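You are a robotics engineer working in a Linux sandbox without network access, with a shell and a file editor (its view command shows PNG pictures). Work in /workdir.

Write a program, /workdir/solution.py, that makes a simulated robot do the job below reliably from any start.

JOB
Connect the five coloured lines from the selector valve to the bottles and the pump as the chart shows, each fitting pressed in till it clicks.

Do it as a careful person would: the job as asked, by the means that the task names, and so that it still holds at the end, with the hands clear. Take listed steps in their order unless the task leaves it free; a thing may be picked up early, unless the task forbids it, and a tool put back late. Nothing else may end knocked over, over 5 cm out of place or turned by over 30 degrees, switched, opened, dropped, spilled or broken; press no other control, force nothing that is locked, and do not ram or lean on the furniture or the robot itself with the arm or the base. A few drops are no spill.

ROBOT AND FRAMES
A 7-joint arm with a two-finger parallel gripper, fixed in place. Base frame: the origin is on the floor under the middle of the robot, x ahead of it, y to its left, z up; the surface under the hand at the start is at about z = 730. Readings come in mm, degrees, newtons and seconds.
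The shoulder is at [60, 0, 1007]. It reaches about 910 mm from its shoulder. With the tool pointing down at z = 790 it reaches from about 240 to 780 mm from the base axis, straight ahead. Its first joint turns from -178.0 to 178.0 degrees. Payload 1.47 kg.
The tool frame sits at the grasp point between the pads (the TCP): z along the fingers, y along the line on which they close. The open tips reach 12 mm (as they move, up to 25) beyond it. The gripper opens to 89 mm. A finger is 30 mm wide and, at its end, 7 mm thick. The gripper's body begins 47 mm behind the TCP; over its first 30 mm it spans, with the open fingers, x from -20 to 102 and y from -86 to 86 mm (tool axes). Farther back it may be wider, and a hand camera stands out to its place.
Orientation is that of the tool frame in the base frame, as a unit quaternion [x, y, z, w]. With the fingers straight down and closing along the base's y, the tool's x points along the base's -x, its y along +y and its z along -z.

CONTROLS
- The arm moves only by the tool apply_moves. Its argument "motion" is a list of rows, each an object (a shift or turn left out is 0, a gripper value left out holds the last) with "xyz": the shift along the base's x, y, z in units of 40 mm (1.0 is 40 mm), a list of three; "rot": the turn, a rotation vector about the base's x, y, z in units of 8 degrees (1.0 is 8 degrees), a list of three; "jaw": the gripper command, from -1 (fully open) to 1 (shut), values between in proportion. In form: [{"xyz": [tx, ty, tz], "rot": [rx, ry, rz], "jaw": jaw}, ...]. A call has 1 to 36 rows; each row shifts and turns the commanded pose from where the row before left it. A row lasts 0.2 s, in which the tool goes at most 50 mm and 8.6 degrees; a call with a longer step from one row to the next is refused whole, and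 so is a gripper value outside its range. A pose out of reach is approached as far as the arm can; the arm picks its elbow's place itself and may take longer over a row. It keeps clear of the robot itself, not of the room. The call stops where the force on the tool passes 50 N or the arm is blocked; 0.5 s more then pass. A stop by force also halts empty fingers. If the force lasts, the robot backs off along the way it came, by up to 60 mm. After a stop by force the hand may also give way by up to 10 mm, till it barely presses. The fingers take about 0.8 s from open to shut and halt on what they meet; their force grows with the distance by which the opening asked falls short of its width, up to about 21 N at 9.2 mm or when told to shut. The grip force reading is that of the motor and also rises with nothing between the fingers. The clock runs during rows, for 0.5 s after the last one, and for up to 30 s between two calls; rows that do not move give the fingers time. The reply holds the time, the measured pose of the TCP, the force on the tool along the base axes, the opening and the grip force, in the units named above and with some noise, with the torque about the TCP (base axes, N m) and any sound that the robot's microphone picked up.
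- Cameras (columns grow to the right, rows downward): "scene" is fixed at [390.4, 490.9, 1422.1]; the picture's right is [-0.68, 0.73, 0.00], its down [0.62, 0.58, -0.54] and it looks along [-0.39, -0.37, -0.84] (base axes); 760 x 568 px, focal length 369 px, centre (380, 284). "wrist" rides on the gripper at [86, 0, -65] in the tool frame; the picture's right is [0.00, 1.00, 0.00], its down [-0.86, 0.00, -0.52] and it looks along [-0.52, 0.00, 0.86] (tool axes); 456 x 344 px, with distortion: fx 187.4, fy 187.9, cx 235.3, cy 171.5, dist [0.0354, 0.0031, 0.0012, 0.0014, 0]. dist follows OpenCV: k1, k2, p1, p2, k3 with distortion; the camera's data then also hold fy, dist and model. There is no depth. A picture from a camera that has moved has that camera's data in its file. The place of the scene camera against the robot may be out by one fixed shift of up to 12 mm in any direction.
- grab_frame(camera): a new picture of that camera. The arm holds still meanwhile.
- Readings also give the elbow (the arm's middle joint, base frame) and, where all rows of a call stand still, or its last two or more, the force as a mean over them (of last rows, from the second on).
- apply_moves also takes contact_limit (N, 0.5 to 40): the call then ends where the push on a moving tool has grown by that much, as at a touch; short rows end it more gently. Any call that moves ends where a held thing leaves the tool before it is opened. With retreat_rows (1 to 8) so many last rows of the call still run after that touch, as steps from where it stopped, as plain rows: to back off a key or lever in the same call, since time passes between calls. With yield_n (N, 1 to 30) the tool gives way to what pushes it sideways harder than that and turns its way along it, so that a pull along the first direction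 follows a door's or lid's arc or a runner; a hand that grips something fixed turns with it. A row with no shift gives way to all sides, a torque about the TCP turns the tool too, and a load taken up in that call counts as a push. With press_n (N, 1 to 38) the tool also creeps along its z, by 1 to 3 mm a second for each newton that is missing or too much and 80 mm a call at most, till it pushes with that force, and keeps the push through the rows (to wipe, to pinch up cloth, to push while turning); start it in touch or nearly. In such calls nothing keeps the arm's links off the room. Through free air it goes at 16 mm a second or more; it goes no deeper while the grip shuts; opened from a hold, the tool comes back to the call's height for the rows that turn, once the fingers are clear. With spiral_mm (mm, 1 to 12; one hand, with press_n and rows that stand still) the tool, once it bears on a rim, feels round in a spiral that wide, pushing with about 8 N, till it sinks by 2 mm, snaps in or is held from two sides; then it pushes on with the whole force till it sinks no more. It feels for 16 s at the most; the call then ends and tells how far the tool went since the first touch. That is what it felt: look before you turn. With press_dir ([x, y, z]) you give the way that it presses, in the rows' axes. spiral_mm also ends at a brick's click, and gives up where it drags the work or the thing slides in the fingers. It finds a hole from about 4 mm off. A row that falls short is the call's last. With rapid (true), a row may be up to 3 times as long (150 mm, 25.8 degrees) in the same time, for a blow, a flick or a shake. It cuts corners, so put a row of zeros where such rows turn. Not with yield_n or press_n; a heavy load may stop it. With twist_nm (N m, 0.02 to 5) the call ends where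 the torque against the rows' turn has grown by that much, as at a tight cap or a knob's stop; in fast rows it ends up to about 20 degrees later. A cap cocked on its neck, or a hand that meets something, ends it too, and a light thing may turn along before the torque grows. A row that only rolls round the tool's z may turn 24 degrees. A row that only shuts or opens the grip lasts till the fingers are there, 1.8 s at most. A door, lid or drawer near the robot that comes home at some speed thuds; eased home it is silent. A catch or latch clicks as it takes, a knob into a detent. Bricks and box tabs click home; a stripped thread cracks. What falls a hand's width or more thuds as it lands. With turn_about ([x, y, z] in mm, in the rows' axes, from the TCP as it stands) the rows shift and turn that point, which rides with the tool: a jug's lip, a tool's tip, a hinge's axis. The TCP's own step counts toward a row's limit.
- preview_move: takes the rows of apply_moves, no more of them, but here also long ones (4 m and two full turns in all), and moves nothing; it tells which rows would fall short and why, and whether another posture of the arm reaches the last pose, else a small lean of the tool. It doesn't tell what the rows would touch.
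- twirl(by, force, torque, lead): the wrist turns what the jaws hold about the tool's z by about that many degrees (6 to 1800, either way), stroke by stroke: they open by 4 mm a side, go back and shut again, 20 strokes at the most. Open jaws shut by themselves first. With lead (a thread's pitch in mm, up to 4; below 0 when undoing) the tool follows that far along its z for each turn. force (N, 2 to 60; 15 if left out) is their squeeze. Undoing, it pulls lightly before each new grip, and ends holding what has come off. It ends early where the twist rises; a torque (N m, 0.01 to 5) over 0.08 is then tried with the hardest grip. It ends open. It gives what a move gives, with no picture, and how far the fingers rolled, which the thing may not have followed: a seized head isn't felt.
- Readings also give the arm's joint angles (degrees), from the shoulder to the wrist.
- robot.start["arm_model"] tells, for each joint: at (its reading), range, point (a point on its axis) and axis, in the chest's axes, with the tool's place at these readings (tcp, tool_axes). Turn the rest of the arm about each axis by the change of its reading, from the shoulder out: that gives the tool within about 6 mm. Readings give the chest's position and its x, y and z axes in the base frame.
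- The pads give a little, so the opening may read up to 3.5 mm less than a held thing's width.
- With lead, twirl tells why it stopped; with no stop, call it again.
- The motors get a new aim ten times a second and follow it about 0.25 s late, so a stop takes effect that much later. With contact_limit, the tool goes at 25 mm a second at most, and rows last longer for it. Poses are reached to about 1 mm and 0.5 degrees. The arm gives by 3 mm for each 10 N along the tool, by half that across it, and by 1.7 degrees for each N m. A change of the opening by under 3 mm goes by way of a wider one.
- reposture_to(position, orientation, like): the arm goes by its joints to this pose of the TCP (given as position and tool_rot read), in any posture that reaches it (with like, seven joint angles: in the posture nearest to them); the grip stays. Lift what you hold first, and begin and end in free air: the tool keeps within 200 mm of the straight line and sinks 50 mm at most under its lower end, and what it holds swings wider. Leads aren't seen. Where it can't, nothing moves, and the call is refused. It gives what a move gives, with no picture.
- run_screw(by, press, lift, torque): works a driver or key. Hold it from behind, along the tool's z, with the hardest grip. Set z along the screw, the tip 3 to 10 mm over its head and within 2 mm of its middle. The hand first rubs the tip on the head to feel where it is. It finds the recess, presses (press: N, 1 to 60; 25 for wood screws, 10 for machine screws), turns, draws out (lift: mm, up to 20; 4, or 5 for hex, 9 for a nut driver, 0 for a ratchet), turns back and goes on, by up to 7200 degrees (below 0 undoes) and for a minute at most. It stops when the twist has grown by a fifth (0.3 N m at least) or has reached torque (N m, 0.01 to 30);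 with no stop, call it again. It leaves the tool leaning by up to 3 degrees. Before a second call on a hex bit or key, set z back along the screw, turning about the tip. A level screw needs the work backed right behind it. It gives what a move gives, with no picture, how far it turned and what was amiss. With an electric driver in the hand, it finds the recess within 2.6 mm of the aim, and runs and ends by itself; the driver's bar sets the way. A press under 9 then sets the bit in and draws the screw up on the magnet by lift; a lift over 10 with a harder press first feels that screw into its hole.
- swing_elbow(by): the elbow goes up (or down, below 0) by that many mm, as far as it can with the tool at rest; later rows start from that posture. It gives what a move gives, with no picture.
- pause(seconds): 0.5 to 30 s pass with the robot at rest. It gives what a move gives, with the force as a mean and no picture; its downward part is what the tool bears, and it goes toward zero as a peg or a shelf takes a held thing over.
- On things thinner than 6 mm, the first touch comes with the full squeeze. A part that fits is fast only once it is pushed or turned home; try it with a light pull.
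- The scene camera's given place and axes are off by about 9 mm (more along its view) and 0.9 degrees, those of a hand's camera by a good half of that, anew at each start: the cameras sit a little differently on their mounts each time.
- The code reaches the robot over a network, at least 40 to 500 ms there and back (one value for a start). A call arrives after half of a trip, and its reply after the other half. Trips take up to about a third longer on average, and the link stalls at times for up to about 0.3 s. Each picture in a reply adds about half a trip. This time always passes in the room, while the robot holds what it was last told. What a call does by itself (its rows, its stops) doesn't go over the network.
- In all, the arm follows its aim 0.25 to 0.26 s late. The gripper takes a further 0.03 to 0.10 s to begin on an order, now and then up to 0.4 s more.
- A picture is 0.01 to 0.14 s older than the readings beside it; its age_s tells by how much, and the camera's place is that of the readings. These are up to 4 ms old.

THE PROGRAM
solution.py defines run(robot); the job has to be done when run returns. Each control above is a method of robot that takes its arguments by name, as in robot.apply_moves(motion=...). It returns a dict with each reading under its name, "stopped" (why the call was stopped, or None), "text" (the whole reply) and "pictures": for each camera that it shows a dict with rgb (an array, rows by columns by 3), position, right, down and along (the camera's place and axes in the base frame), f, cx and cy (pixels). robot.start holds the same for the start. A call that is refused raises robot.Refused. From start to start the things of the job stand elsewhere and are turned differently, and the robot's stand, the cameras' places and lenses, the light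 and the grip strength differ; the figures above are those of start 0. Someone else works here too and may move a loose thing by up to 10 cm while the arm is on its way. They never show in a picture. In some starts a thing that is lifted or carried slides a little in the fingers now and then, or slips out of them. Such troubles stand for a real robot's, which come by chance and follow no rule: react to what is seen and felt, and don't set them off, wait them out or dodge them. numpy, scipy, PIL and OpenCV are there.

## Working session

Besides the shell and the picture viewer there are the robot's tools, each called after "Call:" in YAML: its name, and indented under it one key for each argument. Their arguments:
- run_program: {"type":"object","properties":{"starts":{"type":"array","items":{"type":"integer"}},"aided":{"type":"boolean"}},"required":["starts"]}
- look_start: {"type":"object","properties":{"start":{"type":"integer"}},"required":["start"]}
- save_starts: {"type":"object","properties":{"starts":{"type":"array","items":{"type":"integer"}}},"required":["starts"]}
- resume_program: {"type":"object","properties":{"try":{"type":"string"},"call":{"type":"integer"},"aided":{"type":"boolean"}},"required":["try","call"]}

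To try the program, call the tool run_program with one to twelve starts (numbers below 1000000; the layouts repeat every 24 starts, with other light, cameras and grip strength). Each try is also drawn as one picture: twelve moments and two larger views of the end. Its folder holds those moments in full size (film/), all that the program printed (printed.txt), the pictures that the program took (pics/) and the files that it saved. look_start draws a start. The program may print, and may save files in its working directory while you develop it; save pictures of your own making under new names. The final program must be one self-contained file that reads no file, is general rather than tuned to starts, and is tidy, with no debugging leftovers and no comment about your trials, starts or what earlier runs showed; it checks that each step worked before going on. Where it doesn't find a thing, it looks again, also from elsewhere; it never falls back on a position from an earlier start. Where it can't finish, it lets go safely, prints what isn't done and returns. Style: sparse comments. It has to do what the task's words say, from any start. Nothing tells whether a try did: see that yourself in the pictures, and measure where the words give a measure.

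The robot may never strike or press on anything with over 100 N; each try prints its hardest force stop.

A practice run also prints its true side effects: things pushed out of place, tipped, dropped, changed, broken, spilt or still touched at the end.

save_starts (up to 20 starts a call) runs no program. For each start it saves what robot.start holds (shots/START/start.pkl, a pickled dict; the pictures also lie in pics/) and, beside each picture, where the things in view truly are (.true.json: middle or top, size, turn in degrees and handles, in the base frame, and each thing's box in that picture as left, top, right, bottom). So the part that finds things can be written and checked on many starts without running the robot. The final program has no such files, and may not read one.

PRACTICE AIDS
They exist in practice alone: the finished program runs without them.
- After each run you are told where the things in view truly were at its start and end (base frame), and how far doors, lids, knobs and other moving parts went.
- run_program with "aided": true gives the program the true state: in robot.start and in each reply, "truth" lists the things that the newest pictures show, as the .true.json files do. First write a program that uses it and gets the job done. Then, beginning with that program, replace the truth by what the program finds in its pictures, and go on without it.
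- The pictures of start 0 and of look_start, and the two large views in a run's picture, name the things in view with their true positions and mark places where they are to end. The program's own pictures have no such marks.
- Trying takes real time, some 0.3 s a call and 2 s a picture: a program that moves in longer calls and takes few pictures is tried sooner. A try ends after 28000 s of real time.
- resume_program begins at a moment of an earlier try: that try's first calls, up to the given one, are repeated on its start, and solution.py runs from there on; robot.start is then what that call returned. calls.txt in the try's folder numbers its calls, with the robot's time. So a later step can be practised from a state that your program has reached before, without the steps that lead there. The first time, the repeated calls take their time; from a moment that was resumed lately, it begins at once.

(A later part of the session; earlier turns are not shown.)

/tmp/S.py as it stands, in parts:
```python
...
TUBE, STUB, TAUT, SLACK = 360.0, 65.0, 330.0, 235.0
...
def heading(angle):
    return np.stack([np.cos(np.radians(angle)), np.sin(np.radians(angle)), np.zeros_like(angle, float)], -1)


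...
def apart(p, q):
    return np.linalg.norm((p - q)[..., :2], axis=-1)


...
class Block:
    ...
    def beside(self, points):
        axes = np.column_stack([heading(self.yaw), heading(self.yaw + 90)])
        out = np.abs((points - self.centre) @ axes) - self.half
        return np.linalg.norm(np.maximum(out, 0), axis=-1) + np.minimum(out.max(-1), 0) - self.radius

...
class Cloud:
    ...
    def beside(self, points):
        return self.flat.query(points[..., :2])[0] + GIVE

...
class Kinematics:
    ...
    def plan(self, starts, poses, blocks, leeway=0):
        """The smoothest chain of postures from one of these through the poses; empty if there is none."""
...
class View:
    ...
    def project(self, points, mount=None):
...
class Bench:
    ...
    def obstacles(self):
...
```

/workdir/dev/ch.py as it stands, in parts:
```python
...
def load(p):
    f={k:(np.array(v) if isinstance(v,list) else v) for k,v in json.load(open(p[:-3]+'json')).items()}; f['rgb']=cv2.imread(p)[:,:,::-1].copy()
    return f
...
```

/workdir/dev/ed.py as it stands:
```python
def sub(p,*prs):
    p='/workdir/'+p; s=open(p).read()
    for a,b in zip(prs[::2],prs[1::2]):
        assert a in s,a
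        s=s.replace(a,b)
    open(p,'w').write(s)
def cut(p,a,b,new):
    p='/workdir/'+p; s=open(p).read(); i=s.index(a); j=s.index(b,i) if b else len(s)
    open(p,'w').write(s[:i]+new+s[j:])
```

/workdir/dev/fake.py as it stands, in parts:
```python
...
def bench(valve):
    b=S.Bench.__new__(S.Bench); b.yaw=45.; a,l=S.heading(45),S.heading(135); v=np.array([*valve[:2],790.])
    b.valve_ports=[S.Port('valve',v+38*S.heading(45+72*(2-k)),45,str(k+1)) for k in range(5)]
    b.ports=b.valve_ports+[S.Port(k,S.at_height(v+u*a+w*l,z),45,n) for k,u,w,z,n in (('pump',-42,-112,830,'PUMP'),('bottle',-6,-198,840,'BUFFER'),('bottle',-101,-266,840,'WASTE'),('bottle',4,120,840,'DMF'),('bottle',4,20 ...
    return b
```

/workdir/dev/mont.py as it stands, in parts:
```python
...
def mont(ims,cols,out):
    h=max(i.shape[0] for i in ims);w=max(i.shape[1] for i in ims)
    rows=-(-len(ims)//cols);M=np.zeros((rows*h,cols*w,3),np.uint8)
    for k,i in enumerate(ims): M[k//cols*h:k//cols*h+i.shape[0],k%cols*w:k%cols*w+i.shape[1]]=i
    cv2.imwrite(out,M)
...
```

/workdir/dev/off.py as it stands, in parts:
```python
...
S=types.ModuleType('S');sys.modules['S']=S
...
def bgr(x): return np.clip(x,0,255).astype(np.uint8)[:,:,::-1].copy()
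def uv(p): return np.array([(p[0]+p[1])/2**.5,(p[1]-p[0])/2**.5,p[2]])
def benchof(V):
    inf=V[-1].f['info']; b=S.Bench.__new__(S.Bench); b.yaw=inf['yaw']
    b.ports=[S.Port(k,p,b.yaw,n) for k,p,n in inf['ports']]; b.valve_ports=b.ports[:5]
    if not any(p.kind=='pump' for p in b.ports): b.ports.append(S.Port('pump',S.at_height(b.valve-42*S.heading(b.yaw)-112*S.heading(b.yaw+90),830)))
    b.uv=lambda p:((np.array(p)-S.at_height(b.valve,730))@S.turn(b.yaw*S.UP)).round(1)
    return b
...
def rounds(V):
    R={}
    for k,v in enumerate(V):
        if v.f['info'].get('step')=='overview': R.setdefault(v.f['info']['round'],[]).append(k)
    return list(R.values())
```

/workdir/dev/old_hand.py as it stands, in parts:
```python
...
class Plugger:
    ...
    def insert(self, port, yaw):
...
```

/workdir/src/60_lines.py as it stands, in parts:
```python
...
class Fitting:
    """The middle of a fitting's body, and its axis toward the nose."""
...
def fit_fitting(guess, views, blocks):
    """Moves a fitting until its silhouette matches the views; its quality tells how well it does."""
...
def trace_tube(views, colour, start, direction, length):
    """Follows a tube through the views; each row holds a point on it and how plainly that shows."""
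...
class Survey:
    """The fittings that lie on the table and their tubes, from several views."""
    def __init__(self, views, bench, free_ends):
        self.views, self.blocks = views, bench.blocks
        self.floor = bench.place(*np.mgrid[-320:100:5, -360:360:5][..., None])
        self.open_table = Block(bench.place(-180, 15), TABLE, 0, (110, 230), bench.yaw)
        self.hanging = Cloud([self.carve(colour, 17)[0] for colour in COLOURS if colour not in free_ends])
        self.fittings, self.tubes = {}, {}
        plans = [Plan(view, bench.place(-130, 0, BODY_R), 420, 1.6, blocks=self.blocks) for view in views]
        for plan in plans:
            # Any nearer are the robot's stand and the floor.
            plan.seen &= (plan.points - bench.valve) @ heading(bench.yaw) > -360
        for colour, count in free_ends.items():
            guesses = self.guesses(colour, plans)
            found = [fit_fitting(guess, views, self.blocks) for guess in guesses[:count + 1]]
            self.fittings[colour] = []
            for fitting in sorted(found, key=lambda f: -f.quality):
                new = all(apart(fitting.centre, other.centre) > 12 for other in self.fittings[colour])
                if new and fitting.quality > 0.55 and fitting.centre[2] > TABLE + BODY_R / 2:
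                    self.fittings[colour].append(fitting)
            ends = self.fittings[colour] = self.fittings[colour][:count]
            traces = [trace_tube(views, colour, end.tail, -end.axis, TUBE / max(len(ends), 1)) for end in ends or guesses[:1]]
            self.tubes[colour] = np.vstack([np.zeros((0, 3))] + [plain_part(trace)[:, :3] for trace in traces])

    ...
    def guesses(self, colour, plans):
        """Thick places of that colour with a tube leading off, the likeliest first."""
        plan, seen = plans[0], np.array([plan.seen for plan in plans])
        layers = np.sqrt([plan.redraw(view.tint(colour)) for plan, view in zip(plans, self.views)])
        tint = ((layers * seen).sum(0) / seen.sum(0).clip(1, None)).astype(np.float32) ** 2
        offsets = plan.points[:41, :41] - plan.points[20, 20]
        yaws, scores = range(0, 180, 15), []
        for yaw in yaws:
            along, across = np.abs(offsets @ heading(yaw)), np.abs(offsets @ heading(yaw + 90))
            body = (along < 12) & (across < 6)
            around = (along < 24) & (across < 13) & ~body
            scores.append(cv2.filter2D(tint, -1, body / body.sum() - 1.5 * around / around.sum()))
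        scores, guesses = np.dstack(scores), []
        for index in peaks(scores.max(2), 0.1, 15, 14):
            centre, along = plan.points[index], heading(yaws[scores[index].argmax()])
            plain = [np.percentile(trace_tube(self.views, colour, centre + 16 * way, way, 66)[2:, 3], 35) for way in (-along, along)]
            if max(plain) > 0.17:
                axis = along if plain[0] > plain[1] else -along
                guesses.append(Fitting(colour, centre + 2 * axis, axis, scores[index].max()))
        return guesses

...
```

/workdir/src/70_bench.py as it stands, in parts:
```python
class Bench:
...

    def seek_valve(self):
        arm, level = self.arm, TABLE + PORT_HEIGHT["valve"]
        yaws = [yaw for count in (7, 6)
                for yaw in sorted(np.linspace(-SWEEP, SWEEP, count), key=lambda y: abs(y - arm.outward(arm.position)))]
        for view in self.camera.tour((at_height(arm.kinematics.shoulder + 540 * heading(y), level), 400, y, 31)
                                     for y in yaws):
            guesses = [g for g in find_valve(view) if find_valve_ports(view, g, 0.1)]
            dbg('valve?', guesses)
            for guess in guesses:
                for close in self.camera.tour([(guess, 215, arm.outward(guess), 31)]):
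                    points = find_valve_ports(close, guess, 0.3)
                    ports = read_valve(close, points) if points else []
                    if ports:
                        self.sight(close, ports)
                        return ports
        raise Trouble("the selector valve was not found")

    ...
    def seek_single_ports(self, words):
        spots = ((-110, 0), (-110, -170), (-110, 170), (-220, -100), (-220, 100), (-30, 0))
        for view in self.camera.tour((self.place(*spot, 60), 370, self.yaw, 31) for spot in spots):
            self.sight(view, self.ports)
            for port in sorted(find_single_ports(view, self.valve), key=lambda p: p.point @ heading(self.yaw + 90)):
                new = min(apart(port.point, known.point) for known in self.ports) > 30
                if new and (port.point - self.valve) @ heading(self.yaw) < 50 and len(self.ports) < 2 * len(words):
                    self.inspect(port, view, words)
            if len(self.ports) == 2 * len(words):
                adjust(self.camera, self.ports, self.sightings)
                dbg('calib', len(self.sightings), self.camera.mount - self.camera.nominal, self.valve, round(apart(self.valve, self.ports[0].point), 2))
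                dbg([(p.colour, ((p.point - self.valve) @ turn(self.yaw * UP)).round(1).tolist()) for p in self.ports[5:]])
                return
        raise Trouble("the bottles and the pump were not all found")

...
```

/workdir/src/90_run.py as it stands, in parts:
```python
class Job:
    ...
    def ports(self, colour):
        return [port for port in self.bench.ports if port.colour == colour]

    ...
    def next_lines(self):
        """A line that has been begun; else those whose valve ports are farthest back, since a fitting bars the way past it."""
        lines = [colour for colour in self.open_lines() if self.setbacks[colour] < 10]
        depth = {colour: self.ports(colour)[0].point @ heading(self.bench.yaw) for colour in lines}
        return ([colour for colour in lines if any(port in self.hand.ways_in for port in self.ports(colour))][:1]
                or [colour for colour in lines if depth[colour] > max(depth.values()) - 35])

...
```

View /workdir/v/m.png

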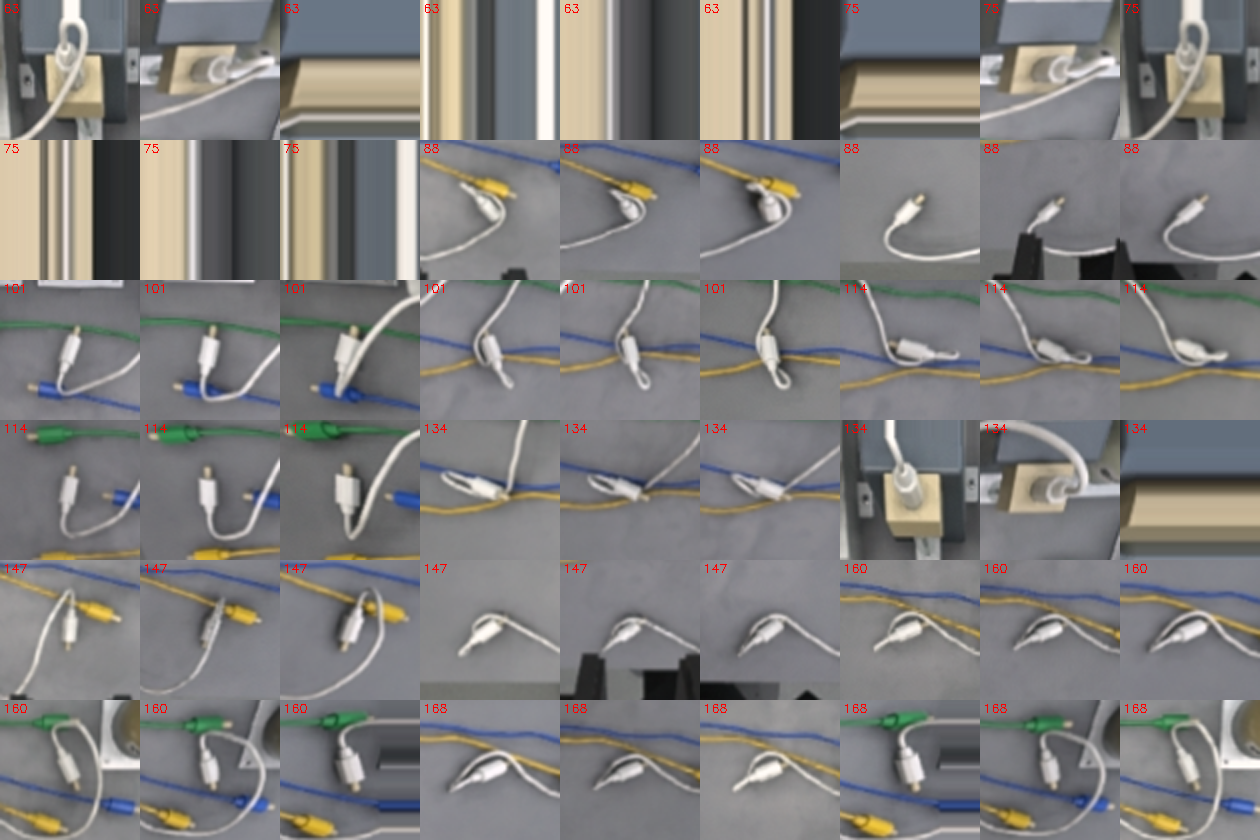

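```bash
cd /workdir && ls runs/*/frames.pkl | wc -l; ls -d runs/* | sed 's/_start.*//' | uniq -c | tr '\n' ' '; cat > /tmp/a.py <<'E'
import pickle,glob
out=[]
for f in sorted(glob.glob('runs/*/frames.pkl')):
    if int(f[5:8])<40: continue
    V=pickle.load(open(f,'rb'))
    n=len({v['info'].get('round') for v in V if v.get('info',{}).get('step')=='overview'})
    if n>1: out.append((f.split('/')[1],n,any(v.get('truth') for v in V)))
print([(a,n) for a,n,t in out if t]); print([(a,n) for a,n,t in out if not t])
E
python3 /tmp/a.py; cat src/75_plan.py
```

```text
184
      1 runs/003       1 runs/004       1 runs/005       1 runs/006       1 runs/007       1 runs/008       1 runs/009       1 runs/010       3 runs/011       3 runs/012       3 runs/013       6 runs/014       4 runs/015       2 runs/016       8 runs/017       8 runs/018      12 runs/019       6 runs/021       8 runs/022       8 runs/029       8 runs/030       1 runs/031       1 runs/032       8 runs/033       1 runs/034       1 runs/035       1 runs/036       1 runs/037       1 runs/038       1 runs/039       1 runs/040       1 runs/041       1 runs/042       1 runs/043       6 runs/044       8 runs/045       1 runs/046       8 runs/047       8 runs/048       2 runs/049       1 runs/050       1 runs/051       1 runs/052       1 runs/053       1 runs/054       8 runs/055       8 runs/056       1 runs/057       8 runs/058      12 runs/059      12 runs/060      12 runs/061      12 runs/062       2 runs/064       4 runs/065       8 runs/067 [('064_start7123', 7), ('064_start7127', 19), ('065_start7200', 18), ('065_start7210', 12), ('065_start7219', 28)]
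[('041_start4008', 6), ('043_start4008', 4), ('044_start4012', 11), ('044_start4013', 11), ('044_start4014', 11), ('044_start4015', 17), ('044_start5000', 11), ('044_start5001', 11), ('045_start4016', 11), ('045_start4017', 11), ('045_start4038', 30), ('045_start4039', 17), ('045_start4042', 13), ('045_start4063', 11), ('045_start5118', 17), ('045_start5119', 13), ('047_start4022', 11), ('047_start4030', 11), ('047_start4032', 11), ('047_start4035', 13), ('047_start4040', 13), ('047_start4054', 13), ('047_start4062', 11), ('047_start4087', 11), ('049_start4107', 11), ('049_start4110', 11), ('055_start4112', 11), ('055_start4113', 13), ('055_start4114', 13), ('055_start4115', 11), ('055_start4116', 11), ('055_start4117', 11), ('055_start4118', 11), ('055_start4119', 11), ('056_start4120', 13), ('056_start4121', 11), ('056_start4122', 15), ('056_start4123', 13), ('056_start4124', 11), ('056_start4125', 9), ('056_start4126', 11), ('056_start4127', 19), ('057_start4125', 2), ('058_start4131', 11), ('058_start4136', 11), ('058_start4138', 13), ('058_start4139', 11), ('058_start4141', 11), ('058_start4142', 13), ('058_start4143', 11), ('058_start4149', 11)]
def grasp_pose(fitting, grip):
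    """The pads on the body's sides, behind its shoulder and clear of the table; camera on the tube's side."""
    lean, roll = grip
    stance = np.array([bearing(-fitting.axis), np.clip(fitting.dip - lean, -26, 10), roll])
    axes = tool_axes(*stance)
    normal = unit(np.cross(fitting.axis, axes[:, 1]))
    position = fitting.centre + fitting.axis * (BODY / 2 - 2.5) - 5 * normal - axes @ (-FINGER_HALF, 0, FINGER_TIP)
    lowest = position[2] - np.abs(axes[2]) @ (FINGER_HALF, AJAR / 2 + 7, FINGER_TIP)
    return position + normal * max(TABLE + 0.5 - lowest, 0) / normal[2], stance


def over_port(held, port, yaw, height):
    """The pose that holds the fitting upright with its tip that high over the port."""
    stance = np.array([yaw, np.degrees(np.arctan2(-held.axis[0], held.axis[2])), 0.0])
    return port.point + height * UP - tool_axes(*stance) @ held.tip, stance


def doubles_back(line, index):
    """True if the line comes back over this point of itself; taken there, it would wind round a finger."""
    return (apart(line[index + 5:], line[index]) < 16).any()


@dataclass(eq=False)
class Move:
    """A fitting, its port and that of its other end, how the fingers take it, and the stops on the way."""
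    fitting: Fitting
    port: Port
    partner: Port
    grip: tuple
    stops: list
    cost: float


class Planner:
    """Chooses which fitting goes where, and by a way that leaves the line's other end easy to pick up."""

    def __init__(self, arm, bench, survey):
        self.arm, self.bench, self.survey = arm, bench, survey
        self.balls = np.vstack([finger_balls(AJAR), hand_balls(AJAR)])
        # Where the lines lie at first there is certainly table.
        lying = np.vstack(list(survey.tubes.values())) @ turn(bench.yaw * UP)
        low, high = np.percentile(lying, (1, 99), axis=0)
        self.zone = Block(turn(bench.yaw * UP) @ (low + high) / 2, TABLE, 0, (high - low)[:2] / 2 + (0, 30), bench.yaw)

    def room(self, position, stance, clutter=()):
        return clearance(self.arm.blocks + list(clutter), self.balls, position, tool_axes(*stance))

    def clear(self, stops, least=12, clutter=()):
        return all(self.room(*pose, clutter) > least for pose in waypoints(stops, 20, 8))

    def merit(self, colour, spots, anchor):
        """How well a fitting could be picked up at each spot, with its tube leading toward the anchor."""
        line = spots[:, None] + unit(at_height(anchor - spots, 0))[:, None] * np.array([0, 20, 70, 120])[:, None]
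        tall = np.min([block.beside(line) for block in self.bench.blocks if block.top > TABLE + 20], 0)
        tall = np.minimum(tall, self.survey.hanging.beside(line))
        margin = np.minimum((tall - (40, 45, 50, 30)).min(1), -self.zone.beside(spots) - 10)
        free = KDTree(self.survey.others(colour)[:, :2]).query(line[:, :2, :2])[0].min(1)
        return np.minimum(margin, 35 + 0.1 * margin) + 0.8 * np.minimum(free, 30)

    def best_spot(self, colour, anchor, distance, former):
        spots = at_height(anchor + distance * heading(np.arange(0, 360, 2)), TABLE + BODY_R)
        return spots[(self.merit(colour, spots, anchor) - 0.1 * np.abs(apart(spots, former) - 130)).argmax()]

    def lanes(self, colour):
        """Lists of stops that lay a hanging line down straight across the table, the best first."""
        lanes = []
        for ahead, way in itertools.product(range(-230, -140, 20), (-1, 1)):
            points = np.array([self.bench.place(ahead, 15 + way * left, up) for left, up in ((-155, 390), (80, 270), (180, 36))])
            stance = np.array([self.arm.natural(self.bench.yaw - 90 * way, points[-1]), 0, 0])
            lanes.append((self.merit(colour, points[[0, -1]], points[1]).sum(), [(p, stance) for p in points]))
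        return [stops for _, stops in sorted(lanes, key=lambda lane: -lane[0]) if self.clear(stops, 5, [self.survey.hanging])]

    def grasp(self, fitting, grips, original=None):
        """The first of the grips that leaves the hand room, and a cost; the grip is None if none does."""
        poses = [grasp_pose(fitting, grip) for grip in grips]
        clutter = self.survey.clutter(original or fitting)
        rooms = [min(self.room(p + UP * h, s, clutter) for h in (0, 30, 60, 100)) for p, s in poses]
        best = int(np.argmax(np.minimum(rooms, 5)))
        body = fitting.centre + np.outer((-12, -6, 0, 6), fitting.axis)
        covered = self.survey.cover(fitting.colour, body + BODY_R * UP) > 0.15 or self.survey.hanging.beside(body).min() < 28
        if rooms[best] < (-1 if original else 1) or covered and not original:
            return None, np.inf
        position, stance = poses[best]
        heels = position + np.array([(10, y, FINGER_TIP) for y in (-16, -10, 10, 16)]) @ tool_axes(*stance).T
        underfoot = apart(self.survey.others(fitting.colour)[:, None], heels).min() < 6
        return grips[best], 2 * max(8 - rooms[best], 0) + 12 * underfoot

    def plug_yaws(self, held, port):
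        """Directions from which hand and arm can get at the port, best first."""
        blocks, rated = self.arm.blocks, []
        for yaw in self.bench.yaw + np.arange(-70, 36, 7):
            position, stance = over_port(held, port, yaw, -NOSE)
            axes = tool_axes(*stance)
            taller = [block for block in blocks if block.top > port.point[2] + 2]
            room = min(clearance(taller, finger_balls(AJAR), position, axes) + 3,
                       clearance(blocks, hand_balls(AJAR), position, axes))
            strain = self.arm.kinematics.postures(position, axes, blocks)[1] if room > 3 else []
            if len(strain):
                rated.append((min(strain) / 20 - min(room, 13) + 0.03 * abs(yaw - self.bench.yaw), yaw))
        return [yaw for _, yaw in sorted(rated)]

    def run_in(self, held, port):
        """The last stops before a port: the hand tips up, in the arm's plane or the port's, and comes in from the front."""
        for yaw, back in itertools.product(self.plug_yaws(held, port)[:5], (90, 60, 30, 0)):
            end = over_port(held, port, yaw, 10)
            fronts = end[0] - back * heading(yaw) + np.outer(range(12, 140, 15), UP)
            outward, pitch = self.arm.outward(fronts[0]), end[1][1]
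            for tipped in ((outward, pitch, 0), (outward, min(pitch, 58), 0), (yaw, pitch, 0)):
                stances = np.array([(tipped[0], 25, 0), tipped, end[1]])
                stops = next(filter(self.clear, ([(front, stance) for stance in stances] for front in fronts)), None)
                if stops and self.arm.can_pass(stops + [end]):
                    return stops + [end]
        return []

    def detours(self, lifted, towing):
        """Pairs of stops to choose from. A high first stop lifts the whole line off the table."""
        def grid(*ticks):
            points = np.array([self.bench.place(*p) for p in itertools.product(*ticks)])
            return points[np.abs(apart(points, self.arm.kinematics.shoulder) - 510) < 210]

        def upright(points):
            return np.outer(self.arm.outward(points), (1, 0, 0))

        lows = grid(range(-320, -90, 35), range(-385, 386, 35), (80, 150, 220))
        highs = grid((-290, -255, -220), range(-240, 241, 60), [390])[:None if towing else 0]
        firsts = np.repeat(highs, len(lows), 0)
        seconds = np.tile(lows, (len(highs) + 1, 1))
        return [(np.vstack([(lifted[0] + lows) / 2, firsts]), np.vstack([(lifted[1] + upright(lows)) / 2, upright(firsts)])),
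                (seconds, upright(seconds))]

    def towing(self, held, poses, spots, pinned):
        """Where the other end gets to as the hand goes through the poses, how far it is dragged, and the most slack."""
        dragged = slack = 0.0
        rise = np.degrees(np.arcsin(held.axis[2]))
        for position, stance in poses:
            ahead, pitch = heading(stance[..., 0]), np.radians(stance[..., 1:2])
            slope = pitch + np.radians(rise)
            bend = position + ahead * (FINGER_TIP * np.sin(pitch) + STUB * np.cos(slope)) + UP * (0.8 * STUB * np.sin(slope) - 15)
            height, distance = (bend - spots)[:, 2], apart(bend, spots) + 1e-6
            far, near = (np.sqrt(np.maximum(length ** 2 - height ** 2, 1)) for length in (TAUT, SLACK))
            dragged, slack = dragged + np.maximum(distance - far, 0), np.maximum(slack, TAUT - np.hypot(height, distance))
            if not pinned:
                spots = spots + at_height(spots - bend, 0) * (np.clip(distance, near, far) / distance - 1)[:, None]
        return spots, dragged, slack

    def move(self, fitting, port, partner):
        """The best way to take a fitting to a port; None if there is none."""
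        arm, survey = self.arm, self.survey
        grips = LOW_GRIPS if port.kind == "valve" else HIGH_GRIPS
        grips = [grip for grip in grips if arm.postures(*grasp_pose(fitting, grip)).size]
        grip, cost = self.grasp(fitting, grips) if grips else (None, np.inf)
        if grip is None:
            return None
        position, stance = grasp_pose(fitting, grip)
        stance[0] = arm.natural(stance[0], position)
        held = fitting.in_tool(position, tool_axes(*stance))
        run_in = self.run_in(held, port)
        if not run_in:
            return None
        lifted = (position + 45 * UP, stance)
        vias = self.detours(lifted, not partner.plugged)
        stops = [lifted] + vias + run_in
        poses = [(p + (q - p) * share, s + (t - s) * share) for (p, s), (q, t) in zip(stops, stops[1:])
                 for share in np.linspace(0.1, 1, 10)]
        costs = 0.03 * sum(np.linalg.norm(q - p, axis=-1) for (p, _), (q, _) in zip(stops, stops[1:]))
        if partner.plugged:
            _, dragged, _ = self.towing(held, poses, np.tile(partner.point + STUB * UP, (len(costs), 1)), True)
            costs += dragged + np.maximum(np.linalg.norm(vias[1][0] - partner.point, axis=1) - 280, 0)
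        else:
            other = [f.centre for f in survey.fittings[fitting.colour] if f is not fitting]
            start = other[0] if other else np.vstack([fitting.centre, survey.tubes[fitting.colour]])[-1]
            spots, dragged, slack = self.towing(held, poses, np.tile(at_height(start, TABLE + BODY_R), (len(costs), 1)), False)
            tube = vias[1][0] + (spots - vias[1][0]) * np.linspace(0.1, 0.9, 9)[:, None, None]
            snags = np.min([block.distance(tube) for block in self.bench.blocks], (0, 1)) < 15
            # Where an end comes down is hard to foresee if it has to turn round.
            turned = np.abs(wrap(bearing(vias[0][0] - start) - bearing(vias[1][0] - vias[0][0]))) > 110
            costs += 0.6 * np.maximum(slack - 50, 0) + 0.03 * dragged + 40 * snags + 25 * turned * (vias[0][0][:, 2] > TABLE + 300)
            costs -= self.merit(fitting.colour, spots, port.point)
            cost += 40 * (survey.cover(fitting.colour, survey.tubes[fitting.colour]) > 0.12) + 25 * (port.kind == "valve")
        least = min(12, self.room(*lifted, [survey.hanging]) - 1)
        for _ in range(40):
            index = costs.argmin()
            stops = [lifted] + [(p[index], s[index]) for p, s in vias] + run_in
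            if (self.clear(stops[:3], least, [survey.hanging]) and self.clear(stops[2:4])
                    and arm.can_pass([(position, stance)] + stops)):
                return Move(fitting, port, partner, grip, stops, cost + costs[index])
            costs += sum(weight * (p == p[index]).all(1) for weight, (p, _) in zip((5, 100), vias))
        return None

    def pinch(self, colour, line, clutter, tried):
        """The first point of a line that the hand can get at to pinch it, as its index and the pose."""
        arm, others = self.arm, self.survey.others(colour)
        ports = np.array([port.point for port in self.bench.ports])
        indices = range(8, len(line) - 2, 2)
        for index in [2, *indices] if self.survey.fittings[colour] else [i for i in indices if self.survey.trusted(colour, line[i])]:
            point = line[index] if line[index, 2] > TABLE + 9 else at_height(line[index], TABLE + TUBE_R)
            if (np.linalg.norm(np.vstack([others, *tried]) - point, axis=1).min() < 20 or doubles_back(line, index)
                    or np.linalg.norm(ports + BODY * UP - point, axis=1).min() < STUB or self.survey.hanging.beside(point) < 28):
                continue
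            along = bearing(line[index + 2] - line[index - 2])
            rolls = (0, 25, -25) if point[2] > TABLE + 12 else (0, 6, -6)
            swings = (0, 25, -25) if index > 2 else (0, 10, -10)
            for roll, swing, pitch, back in itertools.product(rolls, swings, (0, 20, -20), (0, 180)):
                stance = np.array([arm.natural(along + swing + back, point), pitch, roll])
                axes = tool_axes(*stance)
                position = point - axes @ (-0.6 * np.sign(pitch) * FINGER_HALF, 0, 0.6 * FINGER_TIP)
                position[2] = max(position[2], TABLE + 0.2 + np.abs(axes[2]) @ (FINGER_HALF, AJAR / 2 + 7, FINGER_TIP))
                if (all(self.room(position + h * UP, stance, clutter) > 3 for h in range(0, 150, 20))
                        and arm.way_to(position + 30 * UP, stance)):
                    return index, position, stance
        return None
```

```bash
cd /workdir && cp -r src dev/src_067 && python3 - <<'E'
import sys; sys.path.insert(0,'dev')
from ed import *
sub('src/60_lines.py','''            found = [fit_fitting(guess, views, self.blocks) for guess in guesses[:count + 1]]
''','''            fits = (max((fit_fitting(guess, views, self.blocks) for guess in ways), key=lambda f: f.quality) for ways in guesses)
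            found = itertools.islice((fitting for fitting in fits if fitting.quality), count + 1)
''','''            traces = [trace_tube(views, colour, end.tail, -end.axis, TUBE / max(len(ends), 1)) for end in ends or guesses[:1]]
''','''            traces = [trace_tube(views, colour, end.tail, -end.axis, TUBE / max(len(ends), 1)) for end in ends or sum(guesses[:1], [])]
''','''        """Thick places of that colour with a tube leading off, the likeliest first."""
''','''        """Thick places of that colour, the likeliest first; for each, the ways in which a fitting may lie there."""
''','''            if max(plain) > 0.17:
                axis = along if plain[0] > plain[1] else -along
                guesses.append(Fitting(colour, centre + 2 * axis, axis, scores[index].max()))
''','''            ways = [Fitting(colour, centre + 2 * axis, axis) for axis in (along, -along)]
            if max(plain) > 0.17:
                guesses.append([ways[np.argmax(plain)]])
            elif scores[index].max() > 0.3 and self.open_table.beside(centre) < 0:
                # A tube that leads off in a sharp bend cannot be followed.
                guesses.append(ways)
''')
E
cat > /tmp/cmp.py <<'E'
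import sys; sys.path.insert(0,'dev')
from off import *
import time
O=types.ModuleType('O');sys.modules['O']=O;O.dbg=S.dbg
exec(compile(''.join(open(f).read() for f in sorted(glob.glob('dev/src_067/*.py'))),'O','exec'),O.__dict__)
for M in (O,S): M.Survey.carve=lambda *a:(np.zeros((0,3)),0)
res=[]
for run in sys.argv[2:]:
    V=load('runs/'+run); b=benchof(V); b.blocks=b.obstacles()
    for ks in rounds(V):
        vs=[V[k] for k in ks]
        if len(vs)<2: continue
        t=time.time(); o=O.Survey(vs,b,{'white':2}); t1=time.time(); n=S.Survey(vs,b,{'white':2}); t2=time.time()
        for tag,A,B in (('new',n,o),('lost',o,n)):
            for f in A.fittings['white']:
                if not any(S.apart(f.centre,g.centre)<3 and f.axis@g.axis>.9 for g in B.fittings['white']):
                    v=max(vs,key=lambda v:-np.linalg.norm(v.project(f.centre)-(228,120)))
                    q=v.project(f.centre); im=cv2.resize(cv2.getRectSubPix(bgr(v.rgb),(60,60),tuple(map(float,q))),None,fx=2,fy=2,interpolation=cv2.INTER_CUBIC)
                    cv2.circle(im,tuple(((v.project(f.tip)-q)*2+60).astype(int).tolist()),2,(0,0,255),-1)
                    cv2.putText(im,f'{run[-4:]}:{ks[-1]} {tag} {f.quality:.2f}',(1,10),0,.33,(0,0,255)); res.append(im)
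                    print(run,ks[-1],tag,b.uv(f.centre).round(),round(f.quality,2),round(t1-t,1),round(t2-t1,1),flush=True)
pickle.dump(res,open(sys.argv[1],'wb'))
E
export OMP_NUM_THREADS=1; (timeout 500 python3 /tmp/cmp.py /tmp/r1.pkl 065_start7219 065_start7200 056_start4122 056_start4127 045_start4038 055_start4113 &  timeout 500 python3 /tmp/cmp.py /tmp/r2.pkl 064_start7127 065_start7210 058_start4138 058_start4142 044_start4015 045_start4039 047_start4035 047_start4040 056_start4120; wait); python3 -c "
import sys,pickle; sys.path.insert(0,'dev')
from mont import mont
mont(pickle.load(open('/tmp/r1.pkl','rb'))+pickle.load(open('/tmp/r2.pkl','rb')),10,'v/m.png')"
```

```text
064_start7127 40 new [ 45. 323.  10.] 0.57 1.7 1.7
064_start7127 40 lost [ 15. 319.  11.] 0.55 1.7 1.7
064_start7127 52 new [ 182. -289.   11.] 0.59 1.4 1.7
064_start7127 52 lost [ 15. 319.  11.] 0.55 1.4 1.7
065_start7219 88 new [-240.   24.    8.] 0.66 0.7 1.1
064_start7127 83 new [-212. -170.    7.] 0.6 0.9 1.1
065_start7219 96 new [-240.   24.    8.] 0.62 1.8 2.2
065_start7219 101 new [-87. 128.   8.] 0.69 0.7 1.2
065_start7219 114 new [-113.  194.    7.] 0.7 0.9 1.2
064_start7127 121 new [ 182. -288.    9.] 0.56 1.3 1.8
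064_start7127 128 new [-100. -152.    9.] 0.64 0.6 1.0
065_start7219 122 new [-113.  194.    8.] 0.69 1.9 2.4
065_start7219 127 new [-152.   58.   11.] 0.58 0.8 1.0
065_start7219 134 new [-146.   43.   11.] 0.58 0.5 0.8
065_start7219 142 new [-146.   42.   12.] 0.59 1.0 1.5
065_start7219 147 new [-238.    7.   10.] 0.57 0.9 1.2
065_start7219 168 new [-141. -202.    7.] 0.69 1.3 2.3
056_start4127 55 new [-160.   77.   11.] 0.71 0.6 0.9
056_start4127 61 new [-160.   77.   10.] 0.7 0.9 1.4
```

View /workdir/v/m.png

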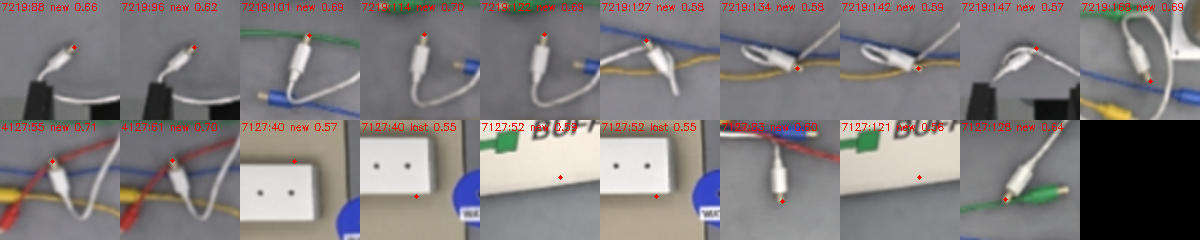

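```bash
cd /workdir && python3 - <<'E'
import sys; sys.path.insert(0,'dev')
from ed import *
sub('src/70_bench.py','''    def seek_valve(self):
''','''    def depth(self, points):
        """How far behind the valve these points lie."""
        return (points - self.valve) @ heading(self.yaw)

    def seek_valve(self):
''','''(port.point - self.valve) @ heading(self.yaw) < 50''','''self.depth(port.point) < 50''')
sub('src/90_run.py','''self.ports(colour)[0].point @ heading(self.bench.yaw) for''','''self.bench.depth(self.ports(colour)[0].point) for''')
sub('src/60_lines.py','''        self.views, self.blocks = views, bench.blocks
''','''        self.views, self.bench, self.blocks = views, bench, bench.blocks
''','''(plan.points - bench.valve) @ heading(bench.yaw) > -360''','''bench.depth(plan.points) > -360''',
'''        scores, guesses = np.dstack(scores), []
''','''        scores, guesses = np.dstack(scores), []
        if colour == "white":
            scores[self.bench.depth(plan.points) > -20] = 0
''')
E
export OMP_NUM_THREADS=1; (timeout 500 python3 /tmp/cmp.py /tmp/r1.pkl 065_start7219 &  timeout 500 python3 /tmp/cmp.py /tmp/r2.pkl 064_start7127 ; wait); python3 final.py && python3 -c "import solution"
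```

```text
064_start7127 40 lost [ 15. 319.  11.] 0.55 1.6 1.5
064_start7127 52 lost [ 15. 319.  11.] 0.55 1.5 1.6
065_start7219 71 lost [ 43. 320.  12.] 0.6 1.4 0.7
064_start7127 71 lost [ 76. 105.   7.] 0.78 1.5 1.2
064_start7127 71 lost [ 45. 323.  10.] 0.56 1.5 1.2
065_start7219 88 new [-240.   24.    8.] 0.66 0.7 1.1
064_start7127 83 new [-212. -170.    7.] 0.6 1.0 1.2
065_start7219 96 new [-240.   24.    8.] 0.62 1.8 2.2
065_start7219 101 new [-87. 128.   8.] 0.69 0.8 1.2
065_start7219 114 new [-113.  194.    7.] 0.7 1.0 1.2
064_start7127 121 new [-138. -148.    6.] 0.61 1.5 1.8
065_start7219 122 new [-113.  194.    8.] 0.69 2.0 2.3
064_start7127 128 new [-100. -152.    9.] 0.64 0.6 1.0
065_start7219 127 new [-152.   58.   11.] 0.58 0.9 1.1
065_start7219 134 new [-146.   43.   11.] 0.58 0.6 0.8
065_start7219 142 new [-146.   42.   12.] 0.59 1.1 1.8
065_start7219 147 new [-238.    7.   10.] 0.57 1.0 1.4
065_start7219 168 new [-141. -202.    7.] 0.69 1.5 2.2
```

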